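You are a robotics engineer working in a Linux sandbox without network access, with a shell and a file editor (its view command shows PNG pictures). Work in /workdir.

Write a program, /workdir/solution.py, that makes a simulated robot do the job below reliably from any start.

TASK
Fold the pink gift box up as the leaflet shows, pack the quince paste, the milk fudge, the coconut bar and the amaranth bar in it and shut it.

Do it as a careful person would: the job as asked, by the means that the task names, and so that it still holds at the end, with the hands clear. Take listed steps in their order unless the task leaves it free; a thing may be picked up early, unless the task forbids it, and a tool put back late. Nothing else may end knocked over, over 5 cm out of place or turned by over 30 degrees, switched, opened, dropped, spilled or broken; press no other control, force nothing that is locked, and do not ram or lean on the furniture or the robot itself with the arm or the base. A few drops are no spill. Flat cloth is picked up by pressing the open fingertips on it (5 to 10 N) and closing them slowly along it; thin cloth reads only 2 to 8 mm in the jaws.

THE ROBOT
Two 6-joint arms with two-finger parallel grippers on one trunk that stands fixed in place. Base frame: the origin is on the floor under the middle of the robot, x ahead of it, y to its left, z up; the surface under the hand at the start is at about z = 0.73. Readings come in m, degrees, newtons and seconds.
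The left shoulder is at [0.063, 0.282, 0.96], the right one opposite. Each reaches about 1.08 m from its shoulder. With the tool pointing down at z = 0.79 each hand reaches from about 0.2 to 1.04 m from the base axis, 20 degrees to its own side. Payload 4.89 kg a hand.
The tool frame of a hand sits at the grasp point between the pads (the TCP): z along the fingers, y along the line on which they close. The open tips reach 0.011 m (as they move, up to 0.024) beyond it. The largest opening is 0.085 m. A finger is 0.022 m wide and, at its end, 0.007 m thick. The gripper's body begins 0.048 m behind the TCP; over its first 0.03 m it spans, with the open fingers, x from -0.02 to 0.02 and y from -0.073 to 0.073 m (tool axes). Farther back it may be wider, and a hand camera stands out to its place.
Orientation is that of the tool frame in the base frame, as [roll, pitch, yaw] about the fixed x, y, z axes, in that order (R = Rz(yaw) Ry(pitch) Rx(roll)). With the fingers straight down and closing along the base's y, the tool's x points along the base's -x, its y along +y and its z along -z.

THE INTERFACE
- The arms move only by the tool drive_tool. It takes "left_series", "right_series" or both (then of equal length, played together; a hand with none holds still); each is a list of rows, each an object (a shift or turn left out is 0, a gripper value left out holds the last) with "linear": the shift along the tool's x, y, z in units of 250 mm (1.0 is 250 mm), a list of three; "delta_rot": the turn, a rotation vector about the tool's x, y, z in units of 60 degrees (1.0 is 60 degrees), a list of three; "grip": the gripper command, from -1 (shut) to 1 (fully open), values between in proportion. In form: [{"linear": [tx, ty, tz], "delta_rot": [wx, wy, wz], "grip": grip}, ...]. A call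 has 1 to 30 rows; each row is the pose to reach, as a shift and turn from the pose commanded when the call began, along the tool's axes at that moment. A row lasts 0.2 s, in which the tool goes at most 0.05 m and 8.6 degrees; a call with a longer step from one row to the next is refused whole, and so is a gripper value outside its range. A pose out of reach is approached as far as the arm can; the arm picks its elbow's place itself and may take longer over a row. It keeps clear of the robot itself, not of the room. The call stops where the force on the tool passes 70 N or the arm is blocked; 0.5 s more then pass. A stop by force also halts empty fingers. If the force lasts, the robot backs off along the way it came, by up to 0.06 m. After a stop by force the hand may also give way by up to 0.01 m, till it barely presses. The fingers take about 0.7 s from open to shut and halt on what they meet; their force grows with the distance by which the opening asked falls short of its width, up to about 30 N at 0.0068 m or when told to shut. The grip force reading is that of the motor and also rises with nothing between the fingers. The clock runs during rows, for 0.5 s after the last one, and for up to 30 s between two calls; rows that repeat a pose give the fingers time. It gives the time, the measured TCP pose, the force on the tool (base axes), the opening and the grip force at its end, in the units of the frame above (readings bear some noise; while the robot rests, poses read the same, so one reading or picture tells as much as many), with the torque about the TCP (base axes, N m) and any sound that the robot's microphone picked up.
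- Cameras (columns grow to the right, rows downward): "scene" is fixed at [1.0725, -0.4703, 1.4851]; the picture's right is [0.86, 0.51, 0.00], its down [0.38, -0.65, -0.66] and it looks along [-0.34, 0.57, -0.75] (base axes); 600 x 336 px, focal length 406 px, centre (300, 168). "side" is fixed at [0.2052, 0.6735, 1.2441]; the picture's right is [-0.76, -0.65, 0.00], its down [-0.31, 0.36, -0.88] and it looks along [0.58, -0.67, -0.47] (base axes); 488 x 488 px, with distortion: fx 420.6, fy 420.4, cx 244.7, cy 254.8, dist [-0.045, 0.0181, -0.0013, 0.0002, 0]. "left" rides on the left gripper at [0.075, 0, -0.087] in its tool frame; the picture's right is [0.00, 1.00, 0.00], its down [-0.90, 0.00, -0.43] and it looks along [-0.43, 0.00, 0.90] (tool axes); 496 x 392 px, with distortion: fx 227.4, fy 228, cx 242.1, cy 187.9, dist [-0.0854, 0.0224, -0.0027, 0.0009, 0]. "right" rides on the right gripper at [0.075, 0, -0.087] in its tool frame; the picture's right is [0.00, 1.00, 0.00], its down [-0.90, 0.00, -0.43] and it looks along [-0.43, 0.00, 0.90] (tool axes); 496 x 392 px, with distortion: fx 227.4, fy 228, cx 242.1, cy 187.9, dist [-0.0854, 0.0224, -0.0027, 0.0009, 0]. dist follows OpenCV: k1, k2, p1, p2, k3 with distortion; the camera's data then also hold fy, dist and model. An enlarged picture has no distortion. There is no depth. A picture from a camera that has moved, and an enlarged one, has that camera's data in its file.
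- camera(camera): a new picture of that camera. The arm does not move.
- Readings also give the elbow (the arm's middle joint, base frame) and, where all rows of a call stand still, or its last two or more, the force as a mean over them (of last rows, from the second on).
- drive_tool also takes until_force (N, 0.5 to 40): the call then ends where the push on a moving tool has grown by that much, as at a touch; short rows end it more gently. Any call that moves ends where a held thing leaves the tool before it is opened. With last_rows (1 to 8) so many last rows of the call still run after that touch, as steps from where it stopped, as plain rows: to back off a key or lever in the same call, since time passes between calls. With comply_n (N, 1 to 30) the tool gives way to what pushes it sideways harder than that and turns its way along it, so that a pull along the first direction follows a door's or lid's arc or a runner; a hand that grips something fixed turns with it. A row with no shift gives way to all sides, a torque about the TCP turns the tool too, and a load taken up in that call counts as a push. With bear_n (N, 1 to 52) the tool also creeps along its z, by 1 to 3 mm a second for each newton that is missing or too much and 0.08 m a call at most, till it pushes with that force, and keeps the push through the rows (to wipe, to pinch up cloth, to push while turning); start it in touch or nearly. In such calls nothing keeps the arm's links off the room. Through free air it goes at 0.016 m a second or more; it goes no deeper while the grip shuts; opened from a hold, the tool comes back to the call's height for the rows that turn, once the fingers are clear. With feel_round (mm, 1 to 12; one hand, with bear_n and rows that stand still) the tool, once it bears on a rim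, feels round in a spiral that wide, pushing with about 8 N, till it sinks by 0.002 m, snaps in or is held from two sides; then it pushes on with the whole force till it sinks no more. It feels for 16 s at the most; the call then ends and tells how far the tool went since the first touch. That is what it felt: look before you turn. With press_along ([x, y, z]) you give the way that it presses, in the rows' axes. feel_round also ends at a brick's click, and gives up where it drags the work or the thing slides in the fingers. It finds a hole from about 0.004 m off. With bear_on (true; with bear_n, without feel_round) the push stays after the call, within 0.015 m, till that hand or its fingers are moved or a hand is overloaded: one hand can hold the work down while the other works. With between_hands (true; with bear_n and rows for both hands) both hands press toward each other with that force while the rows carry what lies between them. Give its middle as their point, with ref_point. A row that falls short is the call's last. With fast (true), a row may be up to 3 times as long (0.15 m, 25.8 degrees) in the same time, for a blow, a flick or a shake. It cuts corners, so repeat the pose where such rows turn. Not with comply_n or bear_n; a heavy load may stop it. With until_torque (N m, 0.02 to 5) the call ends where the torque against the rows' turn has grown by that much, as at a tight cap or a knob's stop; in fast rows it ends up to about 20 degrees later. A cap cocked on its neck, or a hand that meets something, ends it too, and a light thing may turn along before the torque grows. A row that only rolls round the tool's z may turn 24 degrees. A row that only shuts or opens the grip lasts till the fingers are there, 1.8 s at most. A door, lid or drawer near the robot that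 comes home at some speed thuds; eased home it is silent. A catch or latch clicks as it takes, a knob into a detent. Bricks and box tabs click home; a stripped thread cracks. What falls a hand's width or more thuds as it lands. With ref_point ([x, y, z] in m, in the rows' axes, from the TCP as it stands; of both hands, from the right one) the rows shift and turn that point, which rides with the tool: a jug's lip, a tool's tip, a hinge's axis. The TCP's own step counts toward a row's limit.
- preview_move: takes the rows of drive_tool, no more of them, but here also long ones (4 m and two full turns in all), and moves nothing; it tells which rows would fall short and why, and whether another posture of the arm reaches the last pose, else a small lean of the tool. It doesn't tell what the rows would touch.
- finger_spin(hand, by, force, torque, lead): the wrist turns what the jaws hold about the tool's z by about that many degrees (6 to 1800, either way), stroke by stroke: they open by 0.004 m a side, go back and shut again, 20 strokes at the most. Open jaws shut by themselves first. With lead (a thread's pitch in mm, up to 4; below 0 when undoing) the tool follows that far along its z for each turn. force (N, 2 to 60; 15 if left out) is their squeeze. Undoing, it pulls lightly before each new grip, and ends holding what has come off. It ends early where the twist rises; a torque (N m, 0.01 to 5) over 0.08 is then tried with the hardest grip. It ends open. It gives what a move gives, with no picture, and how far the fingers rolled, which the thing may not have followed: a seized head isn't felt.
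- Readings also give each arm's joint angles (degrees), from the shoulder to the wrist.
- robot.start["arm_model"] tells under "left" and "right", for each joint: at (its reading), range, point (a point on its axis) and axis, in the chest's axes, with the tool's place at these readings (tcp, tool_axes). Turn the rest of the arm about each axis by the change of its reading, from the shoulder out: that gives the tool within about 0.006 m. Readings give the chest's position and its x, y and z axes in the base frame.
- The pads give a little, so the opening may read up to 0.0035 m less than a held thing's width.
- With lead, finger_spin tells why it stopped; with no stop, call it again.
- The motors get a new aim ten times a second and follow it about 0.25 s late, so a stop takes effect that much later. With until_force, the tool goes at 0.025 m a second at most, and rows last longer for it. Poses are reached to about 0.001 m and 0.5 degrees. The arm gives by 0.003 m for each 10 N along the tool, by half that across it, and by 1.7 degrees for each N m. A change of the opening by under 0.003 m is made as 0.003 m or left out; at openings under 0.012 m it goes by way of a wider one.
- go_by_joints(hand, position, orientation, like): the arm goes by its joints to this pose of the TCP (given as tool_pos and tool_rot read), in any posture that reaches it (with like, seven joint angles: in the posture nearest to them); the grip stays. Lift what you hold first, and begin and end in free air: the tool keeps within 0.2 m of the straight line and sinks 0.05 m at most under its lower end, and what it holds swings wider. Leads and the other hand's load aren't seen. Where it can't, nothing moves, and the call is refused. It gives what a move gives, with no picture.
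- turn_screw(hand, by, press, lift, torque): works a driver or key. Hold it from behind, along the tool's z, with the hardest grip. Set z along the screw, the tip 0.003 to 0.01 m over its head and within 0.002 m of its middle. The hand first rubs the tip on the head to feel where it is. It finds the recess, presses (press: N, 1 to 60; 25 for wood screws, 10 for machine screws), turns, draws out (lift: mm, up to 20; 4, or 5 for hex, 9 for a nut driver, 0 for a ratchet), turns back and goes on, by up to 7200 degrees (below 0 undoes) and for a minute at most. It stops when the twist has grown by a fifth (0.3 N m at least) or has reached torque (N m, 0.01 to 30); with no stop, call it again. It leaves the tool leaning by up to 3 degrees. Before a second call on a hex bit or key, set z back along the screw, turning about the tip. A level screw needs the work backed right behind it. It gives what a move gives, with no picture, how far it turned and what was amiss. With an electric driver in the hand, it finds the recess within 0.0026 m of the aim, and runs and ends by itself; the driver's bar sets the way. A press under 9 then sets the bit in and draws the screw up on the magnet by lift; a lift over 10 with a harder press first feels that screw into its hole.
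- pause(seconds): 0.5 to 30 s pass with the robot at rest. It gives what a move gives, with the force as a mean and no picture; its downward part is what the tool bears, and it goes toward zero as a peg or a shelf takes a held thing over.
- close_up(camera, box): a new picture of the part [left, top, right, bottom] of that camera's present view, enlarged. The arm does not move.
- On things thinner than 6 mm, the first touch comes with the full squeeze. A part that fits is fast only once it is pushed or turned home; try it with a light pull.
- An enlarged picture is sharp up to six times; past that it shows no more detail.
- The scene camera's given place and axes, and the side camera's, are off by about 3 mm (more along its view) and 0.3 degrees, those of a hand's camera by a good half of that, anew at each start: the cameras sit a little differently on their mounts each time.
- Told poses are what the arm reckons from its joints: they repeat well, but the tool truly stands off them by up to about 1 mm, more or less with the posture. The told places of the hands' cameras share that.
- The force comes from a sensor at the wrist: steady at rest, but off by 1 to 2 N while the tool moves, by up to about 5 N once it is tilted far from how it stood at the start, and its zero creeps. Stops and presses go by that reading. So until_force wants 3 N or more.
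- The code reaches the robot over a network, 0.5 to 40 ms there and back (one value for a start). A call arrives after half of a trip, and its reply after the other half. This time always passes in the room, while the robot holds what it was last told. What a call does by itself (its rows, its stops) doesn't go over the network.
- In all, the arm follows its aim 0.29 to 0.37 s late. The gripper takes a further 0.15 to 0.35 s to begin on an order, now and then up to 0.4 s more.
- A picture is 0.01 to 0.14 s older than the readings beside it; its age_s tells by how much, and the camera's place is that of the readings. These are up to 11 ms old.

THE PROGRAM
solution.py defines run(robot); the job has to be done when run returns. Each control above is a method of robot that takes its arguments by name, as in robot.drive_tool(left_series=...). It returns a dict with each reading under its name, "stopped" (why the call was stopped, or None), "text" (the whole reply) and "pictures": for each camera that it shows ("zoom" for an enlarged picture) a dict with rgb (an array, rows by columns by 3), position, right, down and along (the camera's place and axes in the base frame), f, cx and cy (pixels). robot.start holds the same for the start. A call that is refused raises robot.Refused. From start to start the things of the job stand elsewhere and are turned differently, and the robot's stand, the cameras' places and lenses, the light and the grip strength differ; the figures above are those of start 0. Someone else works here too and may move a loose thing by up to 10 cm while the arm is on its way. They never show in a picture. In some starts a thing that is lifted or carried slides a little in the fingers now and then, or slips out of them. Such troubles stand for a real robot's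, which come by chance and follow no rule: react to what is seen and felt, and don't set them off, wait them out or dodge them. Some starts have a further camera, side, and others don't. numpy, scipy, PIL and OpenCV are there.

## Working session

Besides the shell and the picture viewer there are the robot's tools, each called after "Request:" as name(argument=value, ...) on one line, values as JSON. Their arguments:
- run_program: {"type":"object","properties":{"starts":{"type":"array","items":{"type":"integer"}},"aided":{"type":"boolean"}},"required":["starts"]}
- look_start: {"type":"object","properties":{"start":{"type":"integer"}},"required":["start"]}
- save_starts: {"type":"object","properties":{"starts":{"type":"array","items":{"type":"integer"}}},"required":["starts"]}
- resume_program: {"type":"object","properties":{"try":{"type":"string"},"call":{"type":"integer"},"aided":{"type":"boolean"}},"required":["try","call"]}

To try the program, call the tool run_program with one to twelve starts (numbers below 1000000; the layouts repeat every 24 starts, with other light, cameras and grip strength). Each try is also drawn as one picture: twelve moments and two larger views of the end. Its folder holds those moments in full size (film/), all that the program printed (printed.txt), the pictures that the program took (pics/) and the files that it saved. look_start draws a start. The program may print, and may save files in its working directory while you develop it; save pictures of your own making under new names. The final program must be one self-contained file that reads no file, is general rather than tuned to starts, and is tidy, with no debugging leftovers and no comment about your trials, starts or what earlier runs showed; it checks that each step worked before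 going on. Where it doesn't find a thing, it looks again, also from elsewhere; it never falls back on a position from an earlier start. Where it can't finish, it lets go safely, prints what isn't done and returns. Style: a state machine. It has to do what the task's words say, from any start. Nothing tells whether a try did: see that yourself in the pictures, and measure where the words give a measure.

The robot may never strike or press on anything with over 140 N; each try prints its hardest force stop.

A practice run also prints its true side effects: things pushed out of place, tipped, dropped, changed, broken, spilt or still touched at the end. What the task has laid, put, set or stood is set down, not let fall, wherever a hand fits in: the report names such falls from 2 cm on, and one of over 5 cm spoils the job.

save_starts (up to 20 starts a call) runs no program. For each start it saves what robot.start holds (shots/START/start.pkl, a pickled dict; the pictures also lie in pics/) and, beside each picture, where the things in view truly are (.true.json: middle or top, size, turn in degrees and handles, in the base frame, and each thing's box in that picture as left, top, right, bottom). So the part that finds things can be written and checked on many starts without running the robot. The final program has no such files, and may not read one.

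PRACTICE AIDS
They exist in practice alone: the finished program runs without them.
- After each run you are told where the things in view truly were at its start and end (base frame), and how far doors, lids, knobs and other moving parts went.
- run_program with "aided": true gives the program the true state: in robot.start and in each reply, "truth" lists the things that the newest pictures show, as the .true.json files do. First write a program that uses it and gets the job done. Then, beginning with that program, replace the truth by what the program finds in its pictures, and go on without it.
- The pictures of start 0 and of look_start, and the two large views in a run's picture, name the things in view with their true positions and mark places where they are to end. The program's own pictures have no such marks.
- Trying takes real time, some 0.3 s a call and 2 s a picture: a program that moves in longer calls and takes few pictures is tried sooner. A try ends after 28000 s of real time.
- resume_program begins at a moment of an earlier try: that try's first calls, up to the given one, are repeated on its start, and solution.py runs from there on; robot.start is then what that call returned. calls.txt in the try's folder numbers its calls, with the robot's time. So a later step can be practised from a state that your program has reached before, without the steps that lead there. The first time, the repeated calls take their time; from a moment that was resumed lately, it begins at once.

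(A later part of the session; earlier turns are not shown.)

```bash
cd /workdir && cat src/g_job.py
```

```text
class State(Enum):
    SURVEY = auto()
    PARK = auto()
    DRAG = auto()
    BACK_WALL = auto()
    FRONT_WALL = auto()
    EARS = auto()
    SIDE_WALLS = auto()
    SLIDE = auto()
    PACK = auto()
    WINGS = auto()
    FLAP = auto()
    LID = auto()
    RECOVER = auto()
    GIVE_UP = auto()
    END = auto()


# How often a state may be entered: 4 times, unless it is listed here.
MOST_VISITS = {State.SURVEY: 45, State.PARK: 14, State.DRAG: 16, State.EARS: 6, State.SIDE_WALLS: 6, State.PACK: 12,
               State.WINGS: 6, State.RECOVER: 14}
# The leaflet's steps in their order, each with the least angles of the hinges that show it done.
STEPS = {State.BACK_WALL: {"back wall": 70},
         State.FRONT_WALL: {"front wall": 75},
         State.EARS: {f"{hand} {end} ear": 78 for hand in HANDS for end in ("front", "back")},
         State.SIDE_WALLS: {f"{hand} inner wall": 90 for hand in HANDS},
         State.PACK: {},
         State.WINGS: {f"{hand} wing": 70 for hand in HANDS},
         State.FLAP: {"flap": 40},
         State.LID: {"lid": 85}}
# The ways a side wall may stand (outer wall, top, inner wall): flat, sprung back, wrapped loosely, locked.
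WALL_SHAPES = FLAT, _, _, LOOSE, LOCKED = (0, 0, 0), (30, 50, 0), (52, 50, 55), (89, 88, 89), (90, 90, 90)
VANTAGES = ((0.68, 0.2, 1.2), (0.62, 0.32, 1.17), (0.74, 0.16, 1.14))
LOOK_FROM = ((190, 10, 180), (33, 0, -90))
STAND_BY = ((290, 0, 170), UPRIGHT, OPENING)


class Job:
    """One method for each state: it does its step, measures the result and names the next state."""

    def __init__(self, robot):
        self.arms = Arms(robot)
        self.eyes = Eyes(self.arms)
        self.grid = Grid(*AREA, 0.002)
        self.box = BoxFrame((0.75, 0, TABLE_HEIGHT), 0)
        self.table = self.site = None
        self.angles = {}
        self.sweets, self.packed = {}, {}
        self.holds = {}
        self.load = None
        self.visits = Counter()
        self.misses = 0

    def work(self, state=State.SURVEY):
        while state is not State.END:
            self.visits[state] += 1
            if self.visits[state] > MOST_VISITS.get(state, 4):
                state = State.GIVE_UP
            try:
                state = getattr(self, state.name.lower())()
            except (Setback, self.arms.robot.Refused) as setback:
                print(f"{state.name}: {setback}")
                state = State.END if state is State.GIVE_UP else State.RECOVER

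    # What is done, and what comes next

    def undone(self, step, hand=""):
        if step is State.PACK:
            return [name for name in TINTS if name not in self.packed]
        return [hinge for hinge, least in STEPS[step].items() if hinge.startswith(hand) and self.angles.get(hinge, 0) < least]

    def side_to_do(self, step, first):
        return next(box for box in (self.frame(first), self.frame(-first)) if self.undone(step, box.worker))

    def next_step(self):
        if not self.holds and self.misplaced():
            return State.PARK
        if self.off_site() > 1:
            return State.SLIDE if not self.undone(State.FRONT_WALL) else State.DRAG
        return next((step for step in STEPS if self.undone(step)), State.END)

    def packing_pose(self):
        return BoxFrame(self.site.to_base((0, INLAND_Y - OVERHANG_Y, 0)), self.site.yaw)

    def goal(self):
        """Where the box belongs: over the table's edge until its walls are up, then wholly on the table."""
        return self.site.facing(1) if self.undone(State.SIDE_WALLS) else self.packing_pose()

    def off_site(self):
        """How far the box is from there, in units of what is tolerable."""
        x, y, _ = self.goal().from_base(self.box.origin)
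        slack = 1 if not self.angles else 2 if self.undone(State.SIDE_WALLS) else 5
        return max(abs(x) / 8, abs(y) / 3, abs(wrapped(self.box.yaw - self.site.yaw)) / 1.2) / slack

    def frame(self, way=1):
        return self.box.facing(way * self.site.side)

    # Looking

    def views_from_above(self):
        x, y, z = VANTAGES[self.misses % len(VANTAGES)]
        self.arms.fly({hand: [(np.array([x, way * y, z]), attitude(0, 0, 180), OPENING)] for hand, way in zip(HANDS, (1, -1))})
        views = []
        for hand, way in zip(HANDS, (1, -1)):
            corners = [(x, way * side, TABLE_HEIGHT) for x, side in ((0.47, 0.55), (0.47, -0.1), (1.12, 0.6), (1.12, -0.1))]
            views += self.eyes.look(np.array(corners), hand)
        return views

    def find_box(self, views):
        yaws = self.site.yaw + np.arange(-60, 61, 4) if self.angles else range(-180, 180, 4)
        box = search_box(views, self.box, self.angles, yaws)
        if self.angles:
            box = search_box(views, box, self.angles, box.yaw + np.arange(-20, 21, 4))
        box, _, agreement = fit_box(views, box, self.angles)
        if agreement > 0.3:
            self.box = box
        return agreement > 0.3

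    def inspect_blank(self, views):
        """Looks at the blank closely from two sides with each hand, which also shows how the cameras sit."""
        x, y, _ = self.box.to_base(BLANK_MIDDLE)
        for ahead, camera in ((0.03, 180), (0.0, 90)):
            self.arms.fly({hand: [(np.array([min(x + ahead, 0.76), y + way * 0.12, TABLE_HEIGHT + 0.19]),
                                   attitude(0, 0, way * camera), OPENING)] for hand, way in zip(HANDS, (1, -1))})
            views = views + self.eyes.look(box_points(self.box, {}), *HANDS)
        self.box = fit_box(views, self.box, {}, mounts=self.eyes.mounts)[0]

    def inspect_box(self):
        """Measures the pose of the standing box from both sides."""
        self.arms.fly({box.worker: [box.tips(*LOOK_FROM)] for box in (self.frame(), self.frame(-1))})
        views = self.eyes.look(box_points(self.box, self.angles), *HANDS)
        box, _, agreement = fit_box(views, self.box, self.angles)
        if agreement < 0.35:
            raise Setback("the box is not where it was")
        self.box = box

    def verify(self, views):
        if not in_place(views, self.box, self.angles):
            raise Setback("the box has been moved")

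    def examine(self, box, settings):
        """The working hand looks at the box and notes which of these settings its hinges have."""
        self.arms.fly({box.worker: [box.tips(*LOOK_FROM)]})
        views = self.eyes.look(box_points(self.box, *({**self.angles, **setting} for setting in settings)), box.worker)
        self.angles.update(likeliest(views, self.box, self.angles, settings))
        self.verify(views)
        return views[0]

    def find_sweets(self, views):
        names = self.undone(State.PACK)
        allowed = self.table.open_ground()
        if self.angles:
            allowed &= ~grown(self.grid.paint([footprint(self.box, -86, 86, -54, 54)]), 6)
        self.sweets = named(search_sweets(views, self.grid, range(0, 180, 15), len(names), allowed), names)
        missing = [name for name in names if name not in self.sweets]
        if missing and not self.undone(State.SIDE_WALLS):
            self.find_in_box(missing[0])
        return len(self.sweets) + len(self.packed) == len(TINTS)

    def find_in_box(self, name):
        """Looks into the box for a sweet besides those that are known to be there."""
        box = self.frame()
        self.stand_by()
        grid = Grid(box.origin - 0.12, box.origin + 0.12, 0.0015)
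        free = grid.paint([footprint(box, -64, 64, -37, 37)]) & ~grid.paint(sweet.outline() for sweet in self.packed.values())
        self.arms.fly({box.worker: [box.tips(point, (0, 0, -90), OPENING) for point in ((120, -20, 170), (0, 15, 240))]})
        views = self.eyes.look(footprint(box, -90, 90, -60, 60), box.worker)
        for sweet in search_sweets(views, grid, range(0, 180, 6), 1, free, box.origin):
            self.packed[name] = sweet

    # Holding the box

    def hold(self, box, take, release):
        """This frame's holding hand takes the box over from its working hand."""
        if box.holder not in self.holds:
            self.holds[box.holder] = release, box
            take(self.arms, box)
        self.let_go(box.worker)

    def let_go(self, hand):
        if hand in self.holds:
            release, box = self.holds.pop(hand)
            release(self.arms, box)

    def stand_by(self, *hands):
        self.arms.fly({box.worker: [box.tips(*STAND_BY)] for box in (self.site, self.site.mirror()) if box.worker in (hands or HANDS)})

    def free_hands(self):
        if self.load:
            put_back(self.arms, *self.load)
        self.load = None
        for hand in sorted(HANDS, key=lambda hand: hand in self.holds):
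            self.arms.settle(hand)
            self.let_go(hand)
            self.arms.withdraw(hand)

    # Making room for the work

    def box_side(self, thing):
        """1 for a thing to the right of the box's site, -1 for one to its left."""
        return 1 if self.site.facing(1).from_base(thing.origin)[0] > 0 else -1

    def nearest_hand(self, sweet):
        return self.site.facing(self.box_side(sweet)).worker

    def busy_ground(self):
        outlines = [footprint(self.site, *zone) for zone in HAND_ZONES]
        if not self.angles:
            outlines += swept_outlines(drag_plan(self.box, self.site))
        return self.grid.gauge(self.grid.paint(outlines))

    def neighbours(self, name):
        return self.grid.gauge(self.grid.paint(sweet.outline() for other, sweet in self.sweets.items() if other != name))

    def other_things(self):
        return self.grid.gauge(self.table.behind_edge & ~self.table.bare)

    def box_ground(self, box):
        """The ground under the standing box and its spread wings."""
        return self.grid.gauge(self.grid.paint([footprint(box, -90, 90, -56, 56), footprint(box, -122, 122, 48, 60)]))

    def standing_ground(self):
        return self.box_ground(self.box) if self.angles else self.grid.gauge(self.grid.paint([]))

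    def reaches(self, grip):
        return self.arms.stretch(grip.hand, grip.at(100)) < ARM_REACH

    def packing_grip(self, name, tilt):
        """The best grip by a sweet's ends that leads on to the box; None if it cannot be taken so where it lies."""
        sweet, neighbours, things = self.sweets[name], self.neighbours(name), self.other_things()
        box = self.box_ground(self.packing_pose() if self.undone(State.SIDE_WALLS) else self.box)
        grips = [grip for grip in grips_on(sweet, [self.nearest_hand(sweet)], [tilt], [SWEET_LENGTH])
                 if self.reaches(grip) and neighbours(grip.fingers()) > 3 and box(grip.sweep()) > 8
                 and abs(self.site.from_base(sweet.origin)[0]) > 160]
        return max(grips, key=lambda grip: min(things(grip.sweep()), 15) - abs(grip.yaw + 90) / 20, default=None)

    def misplaced(self):
        """The sweets that lie in the work's way or cannot be taken well."""
        busy, folding = self.busy_ground(), self.undone(State.SIDE_WALLS)
        return [name for name, sweet in self.sweets.items()
                if folding and busy(sweet.outline()) < 8 or not all(self.packing_grip(name, tilt) for tilt in PACKING_TILTS)]

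    def parking_grip(self, name):
        sweet, neighbours, box, things = self.sweets[name], self.neighbours(name), self.standing_ground(), self.other_things()
        grips = list(filter(self.reaches, grips_on(sweet, HANDS, (6, 18, 30))))
        if not grips:
            raise Setback(f"the {name} is out of reach")
        return max(grips, key=lambda grip: 4 * min(neighbours(grip.fingers()), 8) + 8 * min(box(grip.body()), 6)
                   + min(things(grip.body()), 10) / 2 - grip.tilt / 6 + 20 * (grip.hand == self.nearest_hand(sweet)))

    def parking_place(self, name, grip):
        """The grip's pose at the roomiest place that is out of the work's way and easy to reach."""
        busy, neighbours, box, things = self.busy_ground(), self.neighbours(name), self.standing_ground(), self.other_things()
        brink, side = self.grid.gauge(~self.table.bare), self.box_side(grip)
        spots = np.dstack([self.grid.x, self.grid.y, np.full_like(self.grid.x, TABLE_HEIGHT)])[::3, ::3][self.table.bare[::3, ::3]]
        spots = spots[self.site.facing(side).from_base(spots)[:, 0] > 0]
        choices = []
        for yaw in (yaw for yaw in (-175, -90, -5) if abs(yaw - grip.yaw) < 135):
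            goal = grip.moved((0, 0, 0), yaw)
            sweet = Sweet((0, 0, 0), yaw + 90 * (grip.span < SWEET_LENGTH))
            again = max(grips_on(sweet, [grip.hand], [6], [SWEET_LENGTH]), key=lambda again: side * again.yaw)
            outline, fingers, body = (spots[:, None] + points[::2] for points in (
                sweet.outline(), np.vstack([goal.fingers(), again.fingers()]), np.vstack([goal.body(), again.body()])))
            poses = [goal.at(100)] + [again.leaning(tilt).at(100) for tilt in PACKING_TILTS]
            stretch = np.max([self.arms.stretch(grip.hand, (spots + position, axes)) for position, axes, _ in poses], 0)
            room = np.min([busy(outline) - 14, brink(outline) - 6, neighbours(fingers) - 8, neighbours(outline) - 26,
                           (ARM_REACH - 0.015 - stretch) * 1000], 0)
            passage = np.min([box((spots - grip.origin)[:, None] * share
                                  + grip.moved(grip.origin, grip.yaw + (yaw - grip.yaw) * share).body()[::2])
                              for share in np.linspace(0.125, 1, 8)], 0)
            score = (np.minimum(room, 12) * 4 + np.minimum(passage, 6) * 6 + np.minimum(things(body), 20) / 2
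                     - np.linalg.norm(spots - grip.origin, axis=1) * 40 - abs(again.yaw + 90) / 30)
            choices.append((score.max(), room[score.argmax()], yaw, tuple(spots[score.argmax()])))
        _, room, yaw, spot = max(choices)
        if room < 0:
            raise Setback(f"there is no room to set the {name} aside")
        return grip.moved(spot, yaw)

    def sight_sweet(self, name, grip, heights):
        """Looks at a sweet from one height after another, as glare may hide it, and aims the grip anew."""
        sweet = self.sweets[name]
        for height in heights:
            self.arms.fly({grip.hand: [grip.open_at(height)]})
            found = confirm_sweet(*self.eyes.look(footprint(sweet, -55, 55, -45, 45), grip.hand), sweet)
            if found:
                self.sweets[name] = found
                return grip.moved(found.origin, grip.yaw + found.yaw - sweet.yaw)
        raise Setback(f"the {name} is not where it was")

    def pick_up(self, name, grip):
        """Closes in on a sweet, looking on the way, and takes it. Returns the grip as made."""
        self.arms.fly({grip.hand: [grip.open_at(130)]})
        for heights in ((100, 140), (40, 70, 100)):
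            grip = self.sight_sweet(name, grip, heights)
        self.arms.fly({grip.hand: [grip.open_at(30)]})
        if not close_on_sweet(self.arms, grip, name):
            self.arms.move({grip.hand: [grip.open_at(0)] * 2})
            raise Setback(f"the fingers missed the {name}")
        return grip

    def free_slot(self, hand):
        """The side and row for the next sweet, and the height of what it will lie on."""
        own = 1 if hand == "right" else -1
        packed = self.grid.gauge(self.grid.paint(sweet.outline() for sweet in self.packed.values()))
        for side, row in ((own, BACK_ROW), (own, FRONT_ROW), (-own, BACK_ROW), (-own, FRONT_ROW)):
            if packed(footprint(self.box.facing(side), SLOT_X - 33, SLOT_X + 33, row - 14, row + 14)) > 0:
                return side, row, CARD
        return own, BACK_ROW, CARD + SWEET_HEIGHT

    # The states

    def survey(self):
        """Finds the box and the sweets from above."""
        views = self.views_from_above()
        found = self.find_box(views)
        if found:
            if not self.angles and (self.site is None or self.off_site() < 2):
                self.inspect_blank(views)
            if self.site is None:
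                self.table = Table(views, self.grid, self.box)
            found = self.find_sweets(views)
        if not found:
            self.misses += 1
            return State.SURVEY if self.misses < 9 else State.GIVE_UP
        self.table.bare |= grown(self.grid.paint(sweet.outline() for sweet in self.sweets.values()), 9) & self.table.behind_edge
        self.site = self.site or choose_site(self.table)
        if self.angles:
            self.stand_by()
            self.inspect_box()
        return self.next_step()

    def park(self):
        """Sets aside a sweet that lies in the way."""
        name = max(self.misplaced(), key=lambda name: min(self.neighbours(name)(self.parking_grip(name).fingers()), 8))
        grip = self.parking_grip(name)
        goal = self.parking_place(name, grip)
        self.stand_by()
        grip = self.pick_up(name, grip)
        way = [grip.at(28), goal.at(28)]
        self.load = grip, way
        carry(self.arms, grip.hand, way[:1])
        carry(self.arms, grip.hand, way[1:])
        set_down(self.arms, goal)
        self.load = None
        return State.SURVEY

    def drag(self):
        """Drags the blank to the table's edge."""
        first, last = drag_plan(self.box, self.site)[:2]
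        holds = drag_holds(self.arms, self.table, first, last, flat=not self.angles)
        hover(self.arms, holds, 70)
        hover(self.arms, holds, 25)
        self.verify(self.eyes.look(box_points(self.box, self.angles), *HANDS))
        drag_blank(self.arms, holds, first, last)
        return State.SURVEY

    def back_wall(self):
        box = self.frame()
        if self.angles.get("back wall", 0) < 30:
            self.let_go(box.holder)
            self.stand_by()
            approach_blank(self.arms, box)
            self.verify(self.eyes.look(box_points(self.box, self.angles), *HANDS))
            self.holds[box.holder] = release_base, box
            lift_lid(self.arms, box)
        else:
            self.hold(box, press_base, release_base)
            go_behind_lid(self.arms, box, self.angles["back wall"], self.angles["lid"], -8)
        set_back_wall(self.arms, box)
        self.examine(box, [{"back wall": wall, "lid": lid} for wall in range(0, 96, 4) for lid in (0, -16)])
        if self.angles["back wall"] < 30:
            self.angles.clear()
            raise Setback("the finger missed the lid")
        self.arms.lift_off(box.holder)
        del self.holds[box.holder]
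        return self.next_step()

    def front_wall(self):
        box = self.frame()
        self.hold(box, press_base, release_base)
        set_front_wall(self.arms, box)
        self.examine(box, [{"front wall": angle} for angle in range(90, -1, -5)])
        return self.next_step()

    def ears(self):
        box = self.side_to_do(State.EARS, -1)
        self.hold(box, pinch_front_wall, release_front_wall)
        self.arms.fly({box.worker: [box.tips(*LOOK_FROM)]})
        ears = self.undone(State.EARS, box.worker)
        for ear in ears:
            (set_front_ear if "front" in ear else set_back_ear)(self.arms, box)
        view = self.examine(box, [{"back wall": wall} for wall in range(72, 93, 4)])
        self.angles.update({ear: edge_angle(view, self.box, self.angles, ear) for ear in ears})
        return self.next_step()

    def side_walls(self):
        box = self.side_to_do(State.SIDE_WALLS, 1)
        hinges = [f"{box.worker} {part}" for part in ("outer wall", "wall top", "inner wall")]
        self.hold(box, pinch_front_wall, release_front_wall)
        if (self.angles["lid"] < -8 or self.angles["back wall"] < 82) and self.visits[State.SIDE_WALLS] <= 2:
            nudge_upright(self.arms, box, 18)
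            self.examine(box, [{"back wall": wall, "lid": lid} for wall in range(72, 93, 3) for lid in (-16, -8, 0)])
            return State.SIDE_WALLS
        self.arms.fly({box.worker: [box.tips(*LOOK_FROM)]})
        clicks = self.arms.clicks
        (wrap_side_wall if self.angles.get(hinges[0], 0) < 45 else straddle_side_wall)(self.arms, box)
        if squeeze_side_wall(self.arms, box) < 9:
            for y in (WALL_Y, 22, -28):
                if self.arms.clicks < clicks + 2:
                    press_side_wall(self.arms, box, y)
        shapes = [shape for shape in WALL_SHAPES if shape != (LOOSE if self.arms.clicks > clicks else LOCKED)]
        self.examine(box, [dict(zip(hinges, shape)) for shape in shapes])
        return self.next_step()

    def slide(self):
        """Brings the standing box to where it belongs."""
        box = self.frame(-1 if self.site.worker in self.holds else 1)
        self.hold(box, pinch_front_wall, release_front_wall)
        self.box = self.goal()
        box = self.box.facing(box.side)
        self.holds[box.holder] = release_front_wall, box
        slide_box(self.arms, box)
        self.let_go(box.holder)
        self.inspect_box()
        return self.next_step()

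    def pack(self):
        name = self.undone(State.PACK)[0]
        hand = self.nearest_hand(self.sweets[name])
        side, row, floor = self.free_slot(hand)
        box, own = self.box.facing(side), self.box.facing(1 if hand == "right" else -1)
        self.arms.fly({hand: [own.tips(*STAND_BY)], own.holder: [own.mirror().tips(*LOOK_FROM)]})
        grip = self.pick_up(name, self.packing_grip(name, PACKING_TILTS[row < 0]))
        over, down = way_to_box(grip, box, row), way_into_box(grip, box, row, floor)
        self.load = grip, over + down
        carry(self.arms, hand, over[:3])
        self.verify(self.eyes.glance(box_points(self.box, self.angles), own.holder))
        carry(self.arms, hand, over[3:])
        self.verify(self.eyes.glance(box_points(self.box, self.angles), own.holder))
        carry(self.arms, hand, down, stride=17)
        self.load = None
        release_in_box(self.arms, grip, box, row)
        slot = Sweet(box.to_base((SLOT_X, row, 0)), box.yaw)
        found = confirm_sweet(*self.eyes.look(footprint(box, -85, 85, -55, 55), hand), slot)
        self.stand_by(hand)
        if not found:
            return State.SURVEY
        self.packed[name] = Sweet(found.origin, found.yaw)
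        del self.sweets[name]
        if not self.sweets:
            self.inspect_box()
        return self.next_step()

    def wings(self):
        box = self.side_to_do(State.WINGS, -1)
        wing = f"{box.worker} wing"
        self.let_go(box.worker)
        self.hold(box, pinch_flap, release_flap)
        set_wing(self.arms, box)
        self.angles[wing] = edge_angle(self.examine(box, [{wing: 0}, {wing: 84}]), self.box, self.angles, wing)
        return self.next_step()

    def flap(self):
        box = self.frame()
        self.let_go(box.worker)
        self.hold(box, pinch_flap, release_flap)
        self.holds[box.worker] = leave_back, box.mirror()
        back_box(self.arms, box.mirror())
        set_flap(self.arms, box)
        del self.holds[box.holder]
        self.examine(box.mirror(), [{"flap": flap, "lid": lid} for flap in range(0, 81, 4) for lid in (0, 6)])
        return self.next_step()

    def lid(self):
        box = self.frame(-1)
        self.hold(box, back_box, leave_back)
        tuck_flap(self.arms, box, self.angles["lid"], self.angles["flap"])
        self.let_go(box.holder)
        press_lid(self.arms, box)
        self.examine(box, [{"lid": 90, "flap": 90}] + [{"lid": lid, "flap": 52} for lid in range(0, 75, 4)]
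                     + [{"lid": lid, "flap": 96} for lid in range(70, 85, 4)])
        return self.next_step()

    def recover(self):
        self.free_hands()
        return State.SURVEY

    def give_up(self):
        print("Not done:", ", ".join(part for step in STEPS for part in self.undone(step)))
        self.free_hands()
        return State.END


def run(robot):
    Job(robot).work()
```

```bash
cd /workdir && cat src/b_card.py src/c_vision.py
```

```text
# The blank, in the box's frame. Each panel: the panel it hangs on, a point of its hinge, the way it
# points from there when flat, and its outline. All hinges read 0 degrees when flat and 90 when shut.
CARD = 1.6
HALF_WIDTH, HALF_DEPTH, WALL, LID, FLAP = 83.4, 53.4, 52.4, 104.5, 46.4
RIM = CARD / 2 + WALL


def rectangle(x0, x1, y0, y1):
    return [(x0, y0), (x1, y0), (x1, y1), (x0, y1)]


def arc(x, y, radius, first, last):
    return [(x + radius * cos(angle), y + radius * sin(angle)) for angle in np.linspace(first, last, 7)]


def mirrored(outline, x=1, y=1):
    return [(x * point[0], y * point[1]) for point in outline]


def blank_panels():
    panels = {
        "base": (None, (0, 0), (0, 1), rectangle(-85.85, 85.85, -53.4, 53.4)),
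        "front wall": ("base", (0, -53.4), (0, -1),
                       [(-83.4, -53.4), (-83.4, -105.7), *arc(0, -105.7, 11, 180, 0), (83.4, -105.7), (83.4, -53.4)]),
        "back wall": ("base", (0, 53.4), (0, 1), rectangle(-83.4, 83.4, 53.4, 105.8)),
        "lid": ("back wall", (0, 105.8), (0, 1), rectangle(-77.8, 77.8, 105.8, 210.3)),
        "flap": ("lid", (0, 210.3), (0, 1),
                 [(73.6, 210.3), *arc(49.6, 232.7, 24, 0, 90), *arc(-49.6, 232.7, 24, 90, 180), (-73.6, 210.3)])}
    ear = [(83.4, 55.5), (129, 56), (132.7, 59.7), (132.7, 88), (108, 102), (83.4, 104)]
    inner = [(142.65, 51.3), (192.8, 48.2), (192.8, 37.5), (194.6, 37.5), (194.6, 18.5), (192.8, 18.5)]
    wing = [(77.8, 107.8), (85, 108.8), (92, 112.7), (99.5, 119), (107, 128.5), (114, 140), (121.5, 152),
            (121.5, 189.5), (77.8, 205.5)]
    for side, hand in ((-1, "left"), (1, "right")):
        for name, parent, hinge, outline in (
                ("front ear", "front wall", 83.4, mirrored(ear, y=-1)), ("back ear", "back wall", 83.4, ear),
                ("outer wall", "base", 85.85, rectangle(85.85, 137.8, -54.3, 54.3)),
                ("wall top", hand + " outer wall", 137.8, rectangle(137.8, 142.65, -51.5, 51.5)),
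                ("inner wall", hand + " wall top", 142.65, inner + mirrored(inner[::-1], y=-1)),
                ("wing", "lid", 77.8, wing)):
            panels[f"{hand} {name}"] = (parent, (side * hinge, 0), (side, 0), mirrored(outline, x=side))
    return panels


def edge_points(outline, spacing=5.0):
    """Points along an outline, and the way out of it at each."""
    corners = np.array([(x, y, 0.0) for x, y in outline])
    following = np.roll(corners, -1, 0)
    sense = np.sign(np.cross(corners, following)[:, 2].sum())
    points, outward = [], []
    for first, last in zip(corners, following):
        count = round(np.linalg.norm(last - first) / spacing)
        points += [first + (last - first) * (step + 0.5) / count for step in range(count)]
        outward += [sense * unit(np.cross(last - first, UP))] * count
    return np.array(points), np.array(outward)


PANELS = blank_panels()
OUTLINES = {name: np.array([(x, y, 0.0) for x, y in panel[3]]) for name, panel in PANELS.items()}
EDGES = {name: edge_points(panel[3]) for name, panel in PANELS.items()}


def folded(box, angles, parts):
    """Where points given on the flat panels are in the base frame, with the hinges at these angles."""
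    places = {None: (np.eye(3), UP * CARD / 2)}
    for name, (parent, hinge, outward, _) in PANELS.items():
        rotation, shift = places[parent]
        fold, pivot = turn((outward[1], -outward[0], 0), angles.get(name, 0.0)), np.array([*hinge, 0.0])
        places[name] = rotation @ fold, shift + rotation @ (pivot - fold @ pivot)
    return {name: box.facing(1).to_base(points @ places[name][0].T + places[name][1]) for name, points in parts.items()}


DARK = 3.5
AREA = ((0.44, -0.6), (1.12, 0.6))


class View:
    """An enlarged picture from a hand's camera. Its channels: redness, yellowness and brightness, all logarithmic."""

    def __init__(self, hand, picture, mount=np.zeros(6)):
        self.hand, self.mount = hand, mount
        self.position = np.array(picture["position"], float)
        self.axes = np.column_stack([picture["right"], picture["down"], picture["along"]]).astype(float)
        self.focal, self.centre = picture["f"], np.array([picture["cx"], picture["cy"]]) - 0.5
        red, green, blue = cv2.split(np.log(cv2.GaussianBlur(np.float32(picture["rgb"]), (0, 0), 0.7) + 10))
        self.colour = cv2.merge([red - green, (red + green) / 2 - blue, (red + green + blue) / 3])

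    def project(self, points, mount=None):
        """Pixels of base-frame points. `mount` corrects the camera's place (mm) and aim (degrees)."""
        mount = self.mount if mount is None else mount
        seen = (points - self.position) @ self.axes - mount[:3] / 1000
        seen = seen + np.cross(seen, np.radians(mount[3:]))
        return self.centre + self.focal * seen[..., :2] / np.maximum(seen[..., 2:], 1e-3)

    def read(self, pixels):
        """The colours at an array (rows, columns, 2) of pixels; NaN outside the picture."""
        return cv2.remap(self.colour, np.float32(np.clip(pixels, -9, 9999)), None, cv2.INTER_LINEAR,
                         borderValue=(math.nan,) * 3)


class Eyes:
    """Takes pictures with the hands' cameras, enlarged round what matters."""

    def __init__(self, arms):
        self.arms = arms
        self.mounts = {hand: np.zeros(6) for hand in HANDS}
        self.whole = {hand: (View(hand, arms.robot.camera(camera=hand)["pictures"][hand]), *arms.pose(hand)) for hand in HANDS}

    def look(self, points, *hands):
        """Views from hands that have only just stopped."""
        self.arms.wait(0.5)
        return self.glance(points, *hands)

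    def glance(self, points, *hands):
        views = []
        for hand in hands:
            whole, first, first_axes = self.whole[hand]
            position, axes = self.arms.pose(hand)
            pixels = whole.project(first + (points - position) @ axes @ first_axes.T)
            frame = np.clip([pixels.min(0) - 12, pixels.max(0) + 12], 0, whole.colour.shape[1::-1])
            if np.any(frame[1] - frame[0] < 24):
                raise Setback(f"the {hand} camera does not show what it should")
            reply = self.arms.robot.close_up(camera=hand, box=np.int32(frame).ravel().tolist())
            views.append(View(hand, reply["pictures"]["zoom"], self.mounts[hand]))
        return views


class Grid:
    """A level raster in the base frame: rows along x, columns along y."""

    def __init__(self, low, high, step):
        self.low, self.step = np.array(low[:2], float), step
        self.x, self.y = np.meshgrid(np.arange(low[0], high[0], step), np.arange(low[1], high[1], step), indexing="ij")

    def photo(self, view, height):
        return view.read(view.project(np.dstack([self.x, self.y, np.full_like(self.x, height)])))

    def place(self, cell):
        return self.low + np.asarray(cell) * self.step

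    def paint(self, outlines):
        """The cells inside any of these base-frame polygons."""
        mask = np.zeros(self.x.shape, np.uint8)
        for outline in outlines:
            cells = (np.asarray(outline)[:, :2] - self.low) / self.step
            cv2.fillPoly(mask, [np.int32(np.round(cells[:, ::-1] * 16))], 1, shift=4)
        return mask > 0

    def gauge(self, mask):
        """A function that tells how near (mm) a set of base-frame points comes to these cells."""
        distance = np.minimum(cv2.distanceTransform(np.uint8(~mask), cv2.DIST_L2, 5), 999) * self.step * 1000

        def nearest(points):
            cells = np.clip(np.int32(np.round((points[..., :2] - self.low) / self.step)), 0, np.array(mask.shape) - 1)
            return distance[cells[..., 0], cells[..., 1]].min(-1)

        return nearest


def blend(photos):
    """The mean of the photos that show each cell; NaN where none does."""
    photos = np.array(photos)
    count = np.isfinite(photos).sum(0)
    return np.where(count > 0, np.nansum(photos, 0) / np.maximum(count, 1), np.nan).astype(np.float32)


def grown(mask, cells):
    return cv2.distanceTransform(np.uint8(~mask), cv2.DIST_L2, 5) <= cells


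def filtered(image, kernel):
    """The mean of an image over a mask centred on each cell."""
    return cv2.filter2D(image, -1, np.float32(kernel / kernel.sum()))


def silhouette(view, box, angles):
    """The panels' outlines as the camera sees them against the table."""
    return [view.position + (outline - view.position) * ((view.position[2] - box.origin[2])
                                                         / np.maximum(view.position[2] - outline[:, 2:], 0.02))
            for outline in folded(box, angles, OUTLINES).values()]


def search_box(views, guess, angles, yaws):
    """The box's rough pose: where its shape is redder than its surroundings by most."""
    grid = Grid(*AREA, 0.004)
    photos = np.array([grid.photo(view, TABLE_HEIGHT) for view in views])
    redness = np.clip(photos[..., 0] - np.maximum(photos[..., 1] - 0.3, 0), -0.1, 0.25)
    redness = np.float32(np.nan_to_num(redness) / np.maximum(np.isfinite(redness).sum(0), 1))
    stamp = Grid(guess.origin - 70 * grid.step, guess.origin + 70.5 * grid.step, grid.step)
    best = (-math.inf, None)
    for yaw in yaws:
        shapes = [stamp.paint(silhouette(view, BoxFrame(guess.origin, yaw), angles)) for view in views]
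        contrast = sum(filtered(red, shape) - filtered(red, grown(shape, 6) & ~shape) for red, shape in zip(redness, shapes))
        cell = np.unravel_index(contrast.argmax(), contrast.shape)
        if contrast[cell] > best[0]:
            best = contrast[cell], BoxFrame((*grid.place(cell), TABLE_HEIGHT), yaw)
    return best[1]


def coverage(view, box, angles):
    """The pixels in which the camera would see card."""
    covered = np.zeros(view.colour.shape[:2], np.uint8)
    for outline in folded(box, angles, OUTLINES).values():
        cv2.fillPoly(covered, [np.int32(np.clip(view.project(outline), -4000, 4000) * 16)], 1, shift=4)
    return covered


def card_votes(view, box, angles):
    """For each pixel: 1 if it has the card's tint, -1 if it has another, 0 if it is too dark to tell."""
    redness, yellowness, brightness = cv2.split(view.colour)
    sample = (coverage(view, box, angles) > 0) & (brightness > DARK) & (redness > 0.1)
    pink = np.median(view.colour[sample], 0) if sample.any() else (1.0, 0.0)
    return np.where((redness > 0.6 * pink[0]) & (yellowness < pink[1] + 0.17), 1, -1) * (brightness > DARK)


def likeliest(views, box, angles, settings):
    """The setting of some hinges under which the box's shape covers the pink in the views best."""
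    votes = [card_votes(view, box, angles) for view in views]
    return max(settings, key=lambda setting: sum(np.sum(vote * coverage(view, box, {**angles, **setting}))
                                                 for view, vote in zip(views, votes)))


def in_place(views, box, angles):
    """Whether the box's shape covers the pink better where the box is thought to be than a little beside that."""
    votes = [card_votes(view, box, angles) for view in views]
    margins = []
    for shift in ((16, 0, 0), (-16, 0, 0), (0, 16, 0), (0, -16, 0)):
        beside = BoxFrame(box.to_base(shift), box.yaw)
        changes = [np.int8(coverage(view, box, angles)) - np.int8(coverage(view, beside, angles)) for view in views]
        margins.append(sum(np.sum(vote * change) for vote, change in zip(votes, changes))
                       / max(1, sum(map(np.count_nonzero, changes))))
    return np.mean(margins) > 0.25 and min(margins) > -0.25


def edge_angle(view, box, angles, name):
    """Ears and wings stand against other card, so their angle is found from the contrast across their upper edge."""
    points, outward = EDGES[name]
    upper = points[(outward[:, 1] * np.sign(points[:, 1]) > 0.6) & (abs(points[:, 0] - PANELS[name][1][0]) > 8)]

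    def contrast(angle):
        pixels = view.project(folded(box, {**angles, name: angle}, {name: upper})[name])
        normal = unit(pixels[-1] - pixels[0])[::-1] * (1, -1)
        profile = view.read(pixels[:, None] + np.arange(-4, 5)[:, None] * normal)[..., 2]
        return np.median(np.nan_to_num(np.ptp(profile, axis=1)))

    return max(range(-24, 125, 3), key=contrast)


def outline_marks(view, box, angles, reach):
    """Looks up to `reach` mm across the model's silhouette for the step from pink card to something else.

    Returns which edge points are on the silhouette, which of them were found, their pixels and normals."""
    points, beside = (np.vstack(list(folded(box, angles, {name: edge[0] + out * edge[1] for name, edge in EDGES.items()})
                                     .values())) for out in (0, 1))
    along = np.vstack(list(folded(box, angles, {name: edge[0] + np.cross(edge[1], UP) for name, edge in EDGES.items()})
                           .values()))
    pixels = view.project(points)
    tangents = view.project(along) - pixels
    tangents /= np.linalg.norm(tangents, axis=1, keepdims=True) + 1e-9
    normals = tangents[:, ::-1] * (1, -1)
    normals *= np.sign(np.sum(normals * (view.project(beside) - pixels), 1, keepdims=True))
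    scale = view.focal / np.linalg.norm(points - view.position, axis=1)[:, None, None] / 1000

    def across(offsets, shift=0.0):
        return np.float32(pixels[:, None] + scale * (offsets[:, None] * normals[:, None] + shift * tangents[:, None]))

    cover = cv2.remap(coverage(view, box, angles), across(np.array([-4.0, 2.5, 5.0])), None, cv2.INTER_NEAREST, borderValue=2)
    on_outline = (cover == (1, 0, 0)).all(1)
    offsets = np.arange(-reach - 3, reach + 3.1, 0.5)
    profile = np.mean([view.read(across(offsets, shift)) for shift in (-1.5, 0, 1.5)], 0)
    smooth = cv2.blur(profile, (5, 1))
    drop = np.nan_to_num(smooth[:, :-6, 0] - smooth[:, 6:, 0])
    drop[~(smooth[:, 6:, 2] > DARK) | ~(smooth[:, :-6, 0] > 0.1) | ~(smooth[:, :-6, 1] < 0.45)] = 0
    peak = drop.argmax(1)
    weights = np.maximum(drop - drop.max(1, keepdims=True) * 0.6, 0) * (abs(np.arange(drop.shape[1]) - peak[:, None]) < 7)
    found = on_outline & (drop.max(1) > 0.1)
    distance = weights @ offsets[3:-3] / (weights.sum(1) + 1e-9)
    return on_outline, found, pixels + scale[:, 0] * distance[:, None] * normals, normals / scale[:, 0]


def fit_box(views, box, angles, hinges=(), mounts=None, reaches=(14, 7, 4, 3)):
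    """Fits the box's pose, the hinges named and, if given, the cameras' mounts to the silhouette in the views.

    Returns the pose, all angles and the share of the silhouette that agrees with them."""
    parts = {name: edge[0] for name, edge in EDGES.items()}
    hands = list(mounts or ())
    start = np.r_[0, 0, 0, [angles[name] for name in hinges], np.zeros(6 * len(hands))]
    spread = np.r_[30, 30, 10, [10] * len(hinges), [1.5, 1.5, 2, 0.2, 0.2, 0.2] * len(hands)]

    def model(values):
        pose = BoxFrame(box.origin + (values[0] / 1000, values[1] / 1000, 0), box.yaw + values[2])
        return pose, {**angles, **dict(zip(hinges, values[3:]))}, dict(zip(hands, values[3 + len(hinges):].reshape(-1, 6)))

    def misses(values, marks):
        pose, bent, moved = model(values)
        points = np.vstack(list(folded(pose, bent, parts).values()))
        return np.concatenate([np.sum((view.project(points[found], moved.get(view.hand)) - pixels[found]) * normals[found], 1)
                               for view, (_, found, pixels, normals) in zip(views, marks)])

    values = start.copy()
    for reach in reaches:
        marks = [outline_marks(view, *model(values)[:2], reach) for view in views]
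        for _ in range(4):
            miss = misses(values, marks)
            slopes = np.array([misses(values + step, marks) - miss for step in np.eye(len(values)) * 0.01]) * 100
            weighted = slopes * 0.3 / (1 + (miss * 4 / reach) ** 2)
            values -= np.linalg.solve(weighted @ slopes.T + np.diag(spread ** -2.0),
                                      weighted @ miss + (values - start) / spread ** 2)
    pose, bent, moved = model(values)
    for hand in hands:
        mounts[hand][:] = moved[hand]
    return pose, bent, np.sum(abs(misses(values, marks)) < 1.8) / max(40, sum(mark[0].sum() for mark in marks))


def box_points(box, *settings):
    """The corners of all panels under each of these settings of the hinges."""
    return np.vstack([outline for angles in settings for outline in folded(box, angles, OUTLINES).values()])
```

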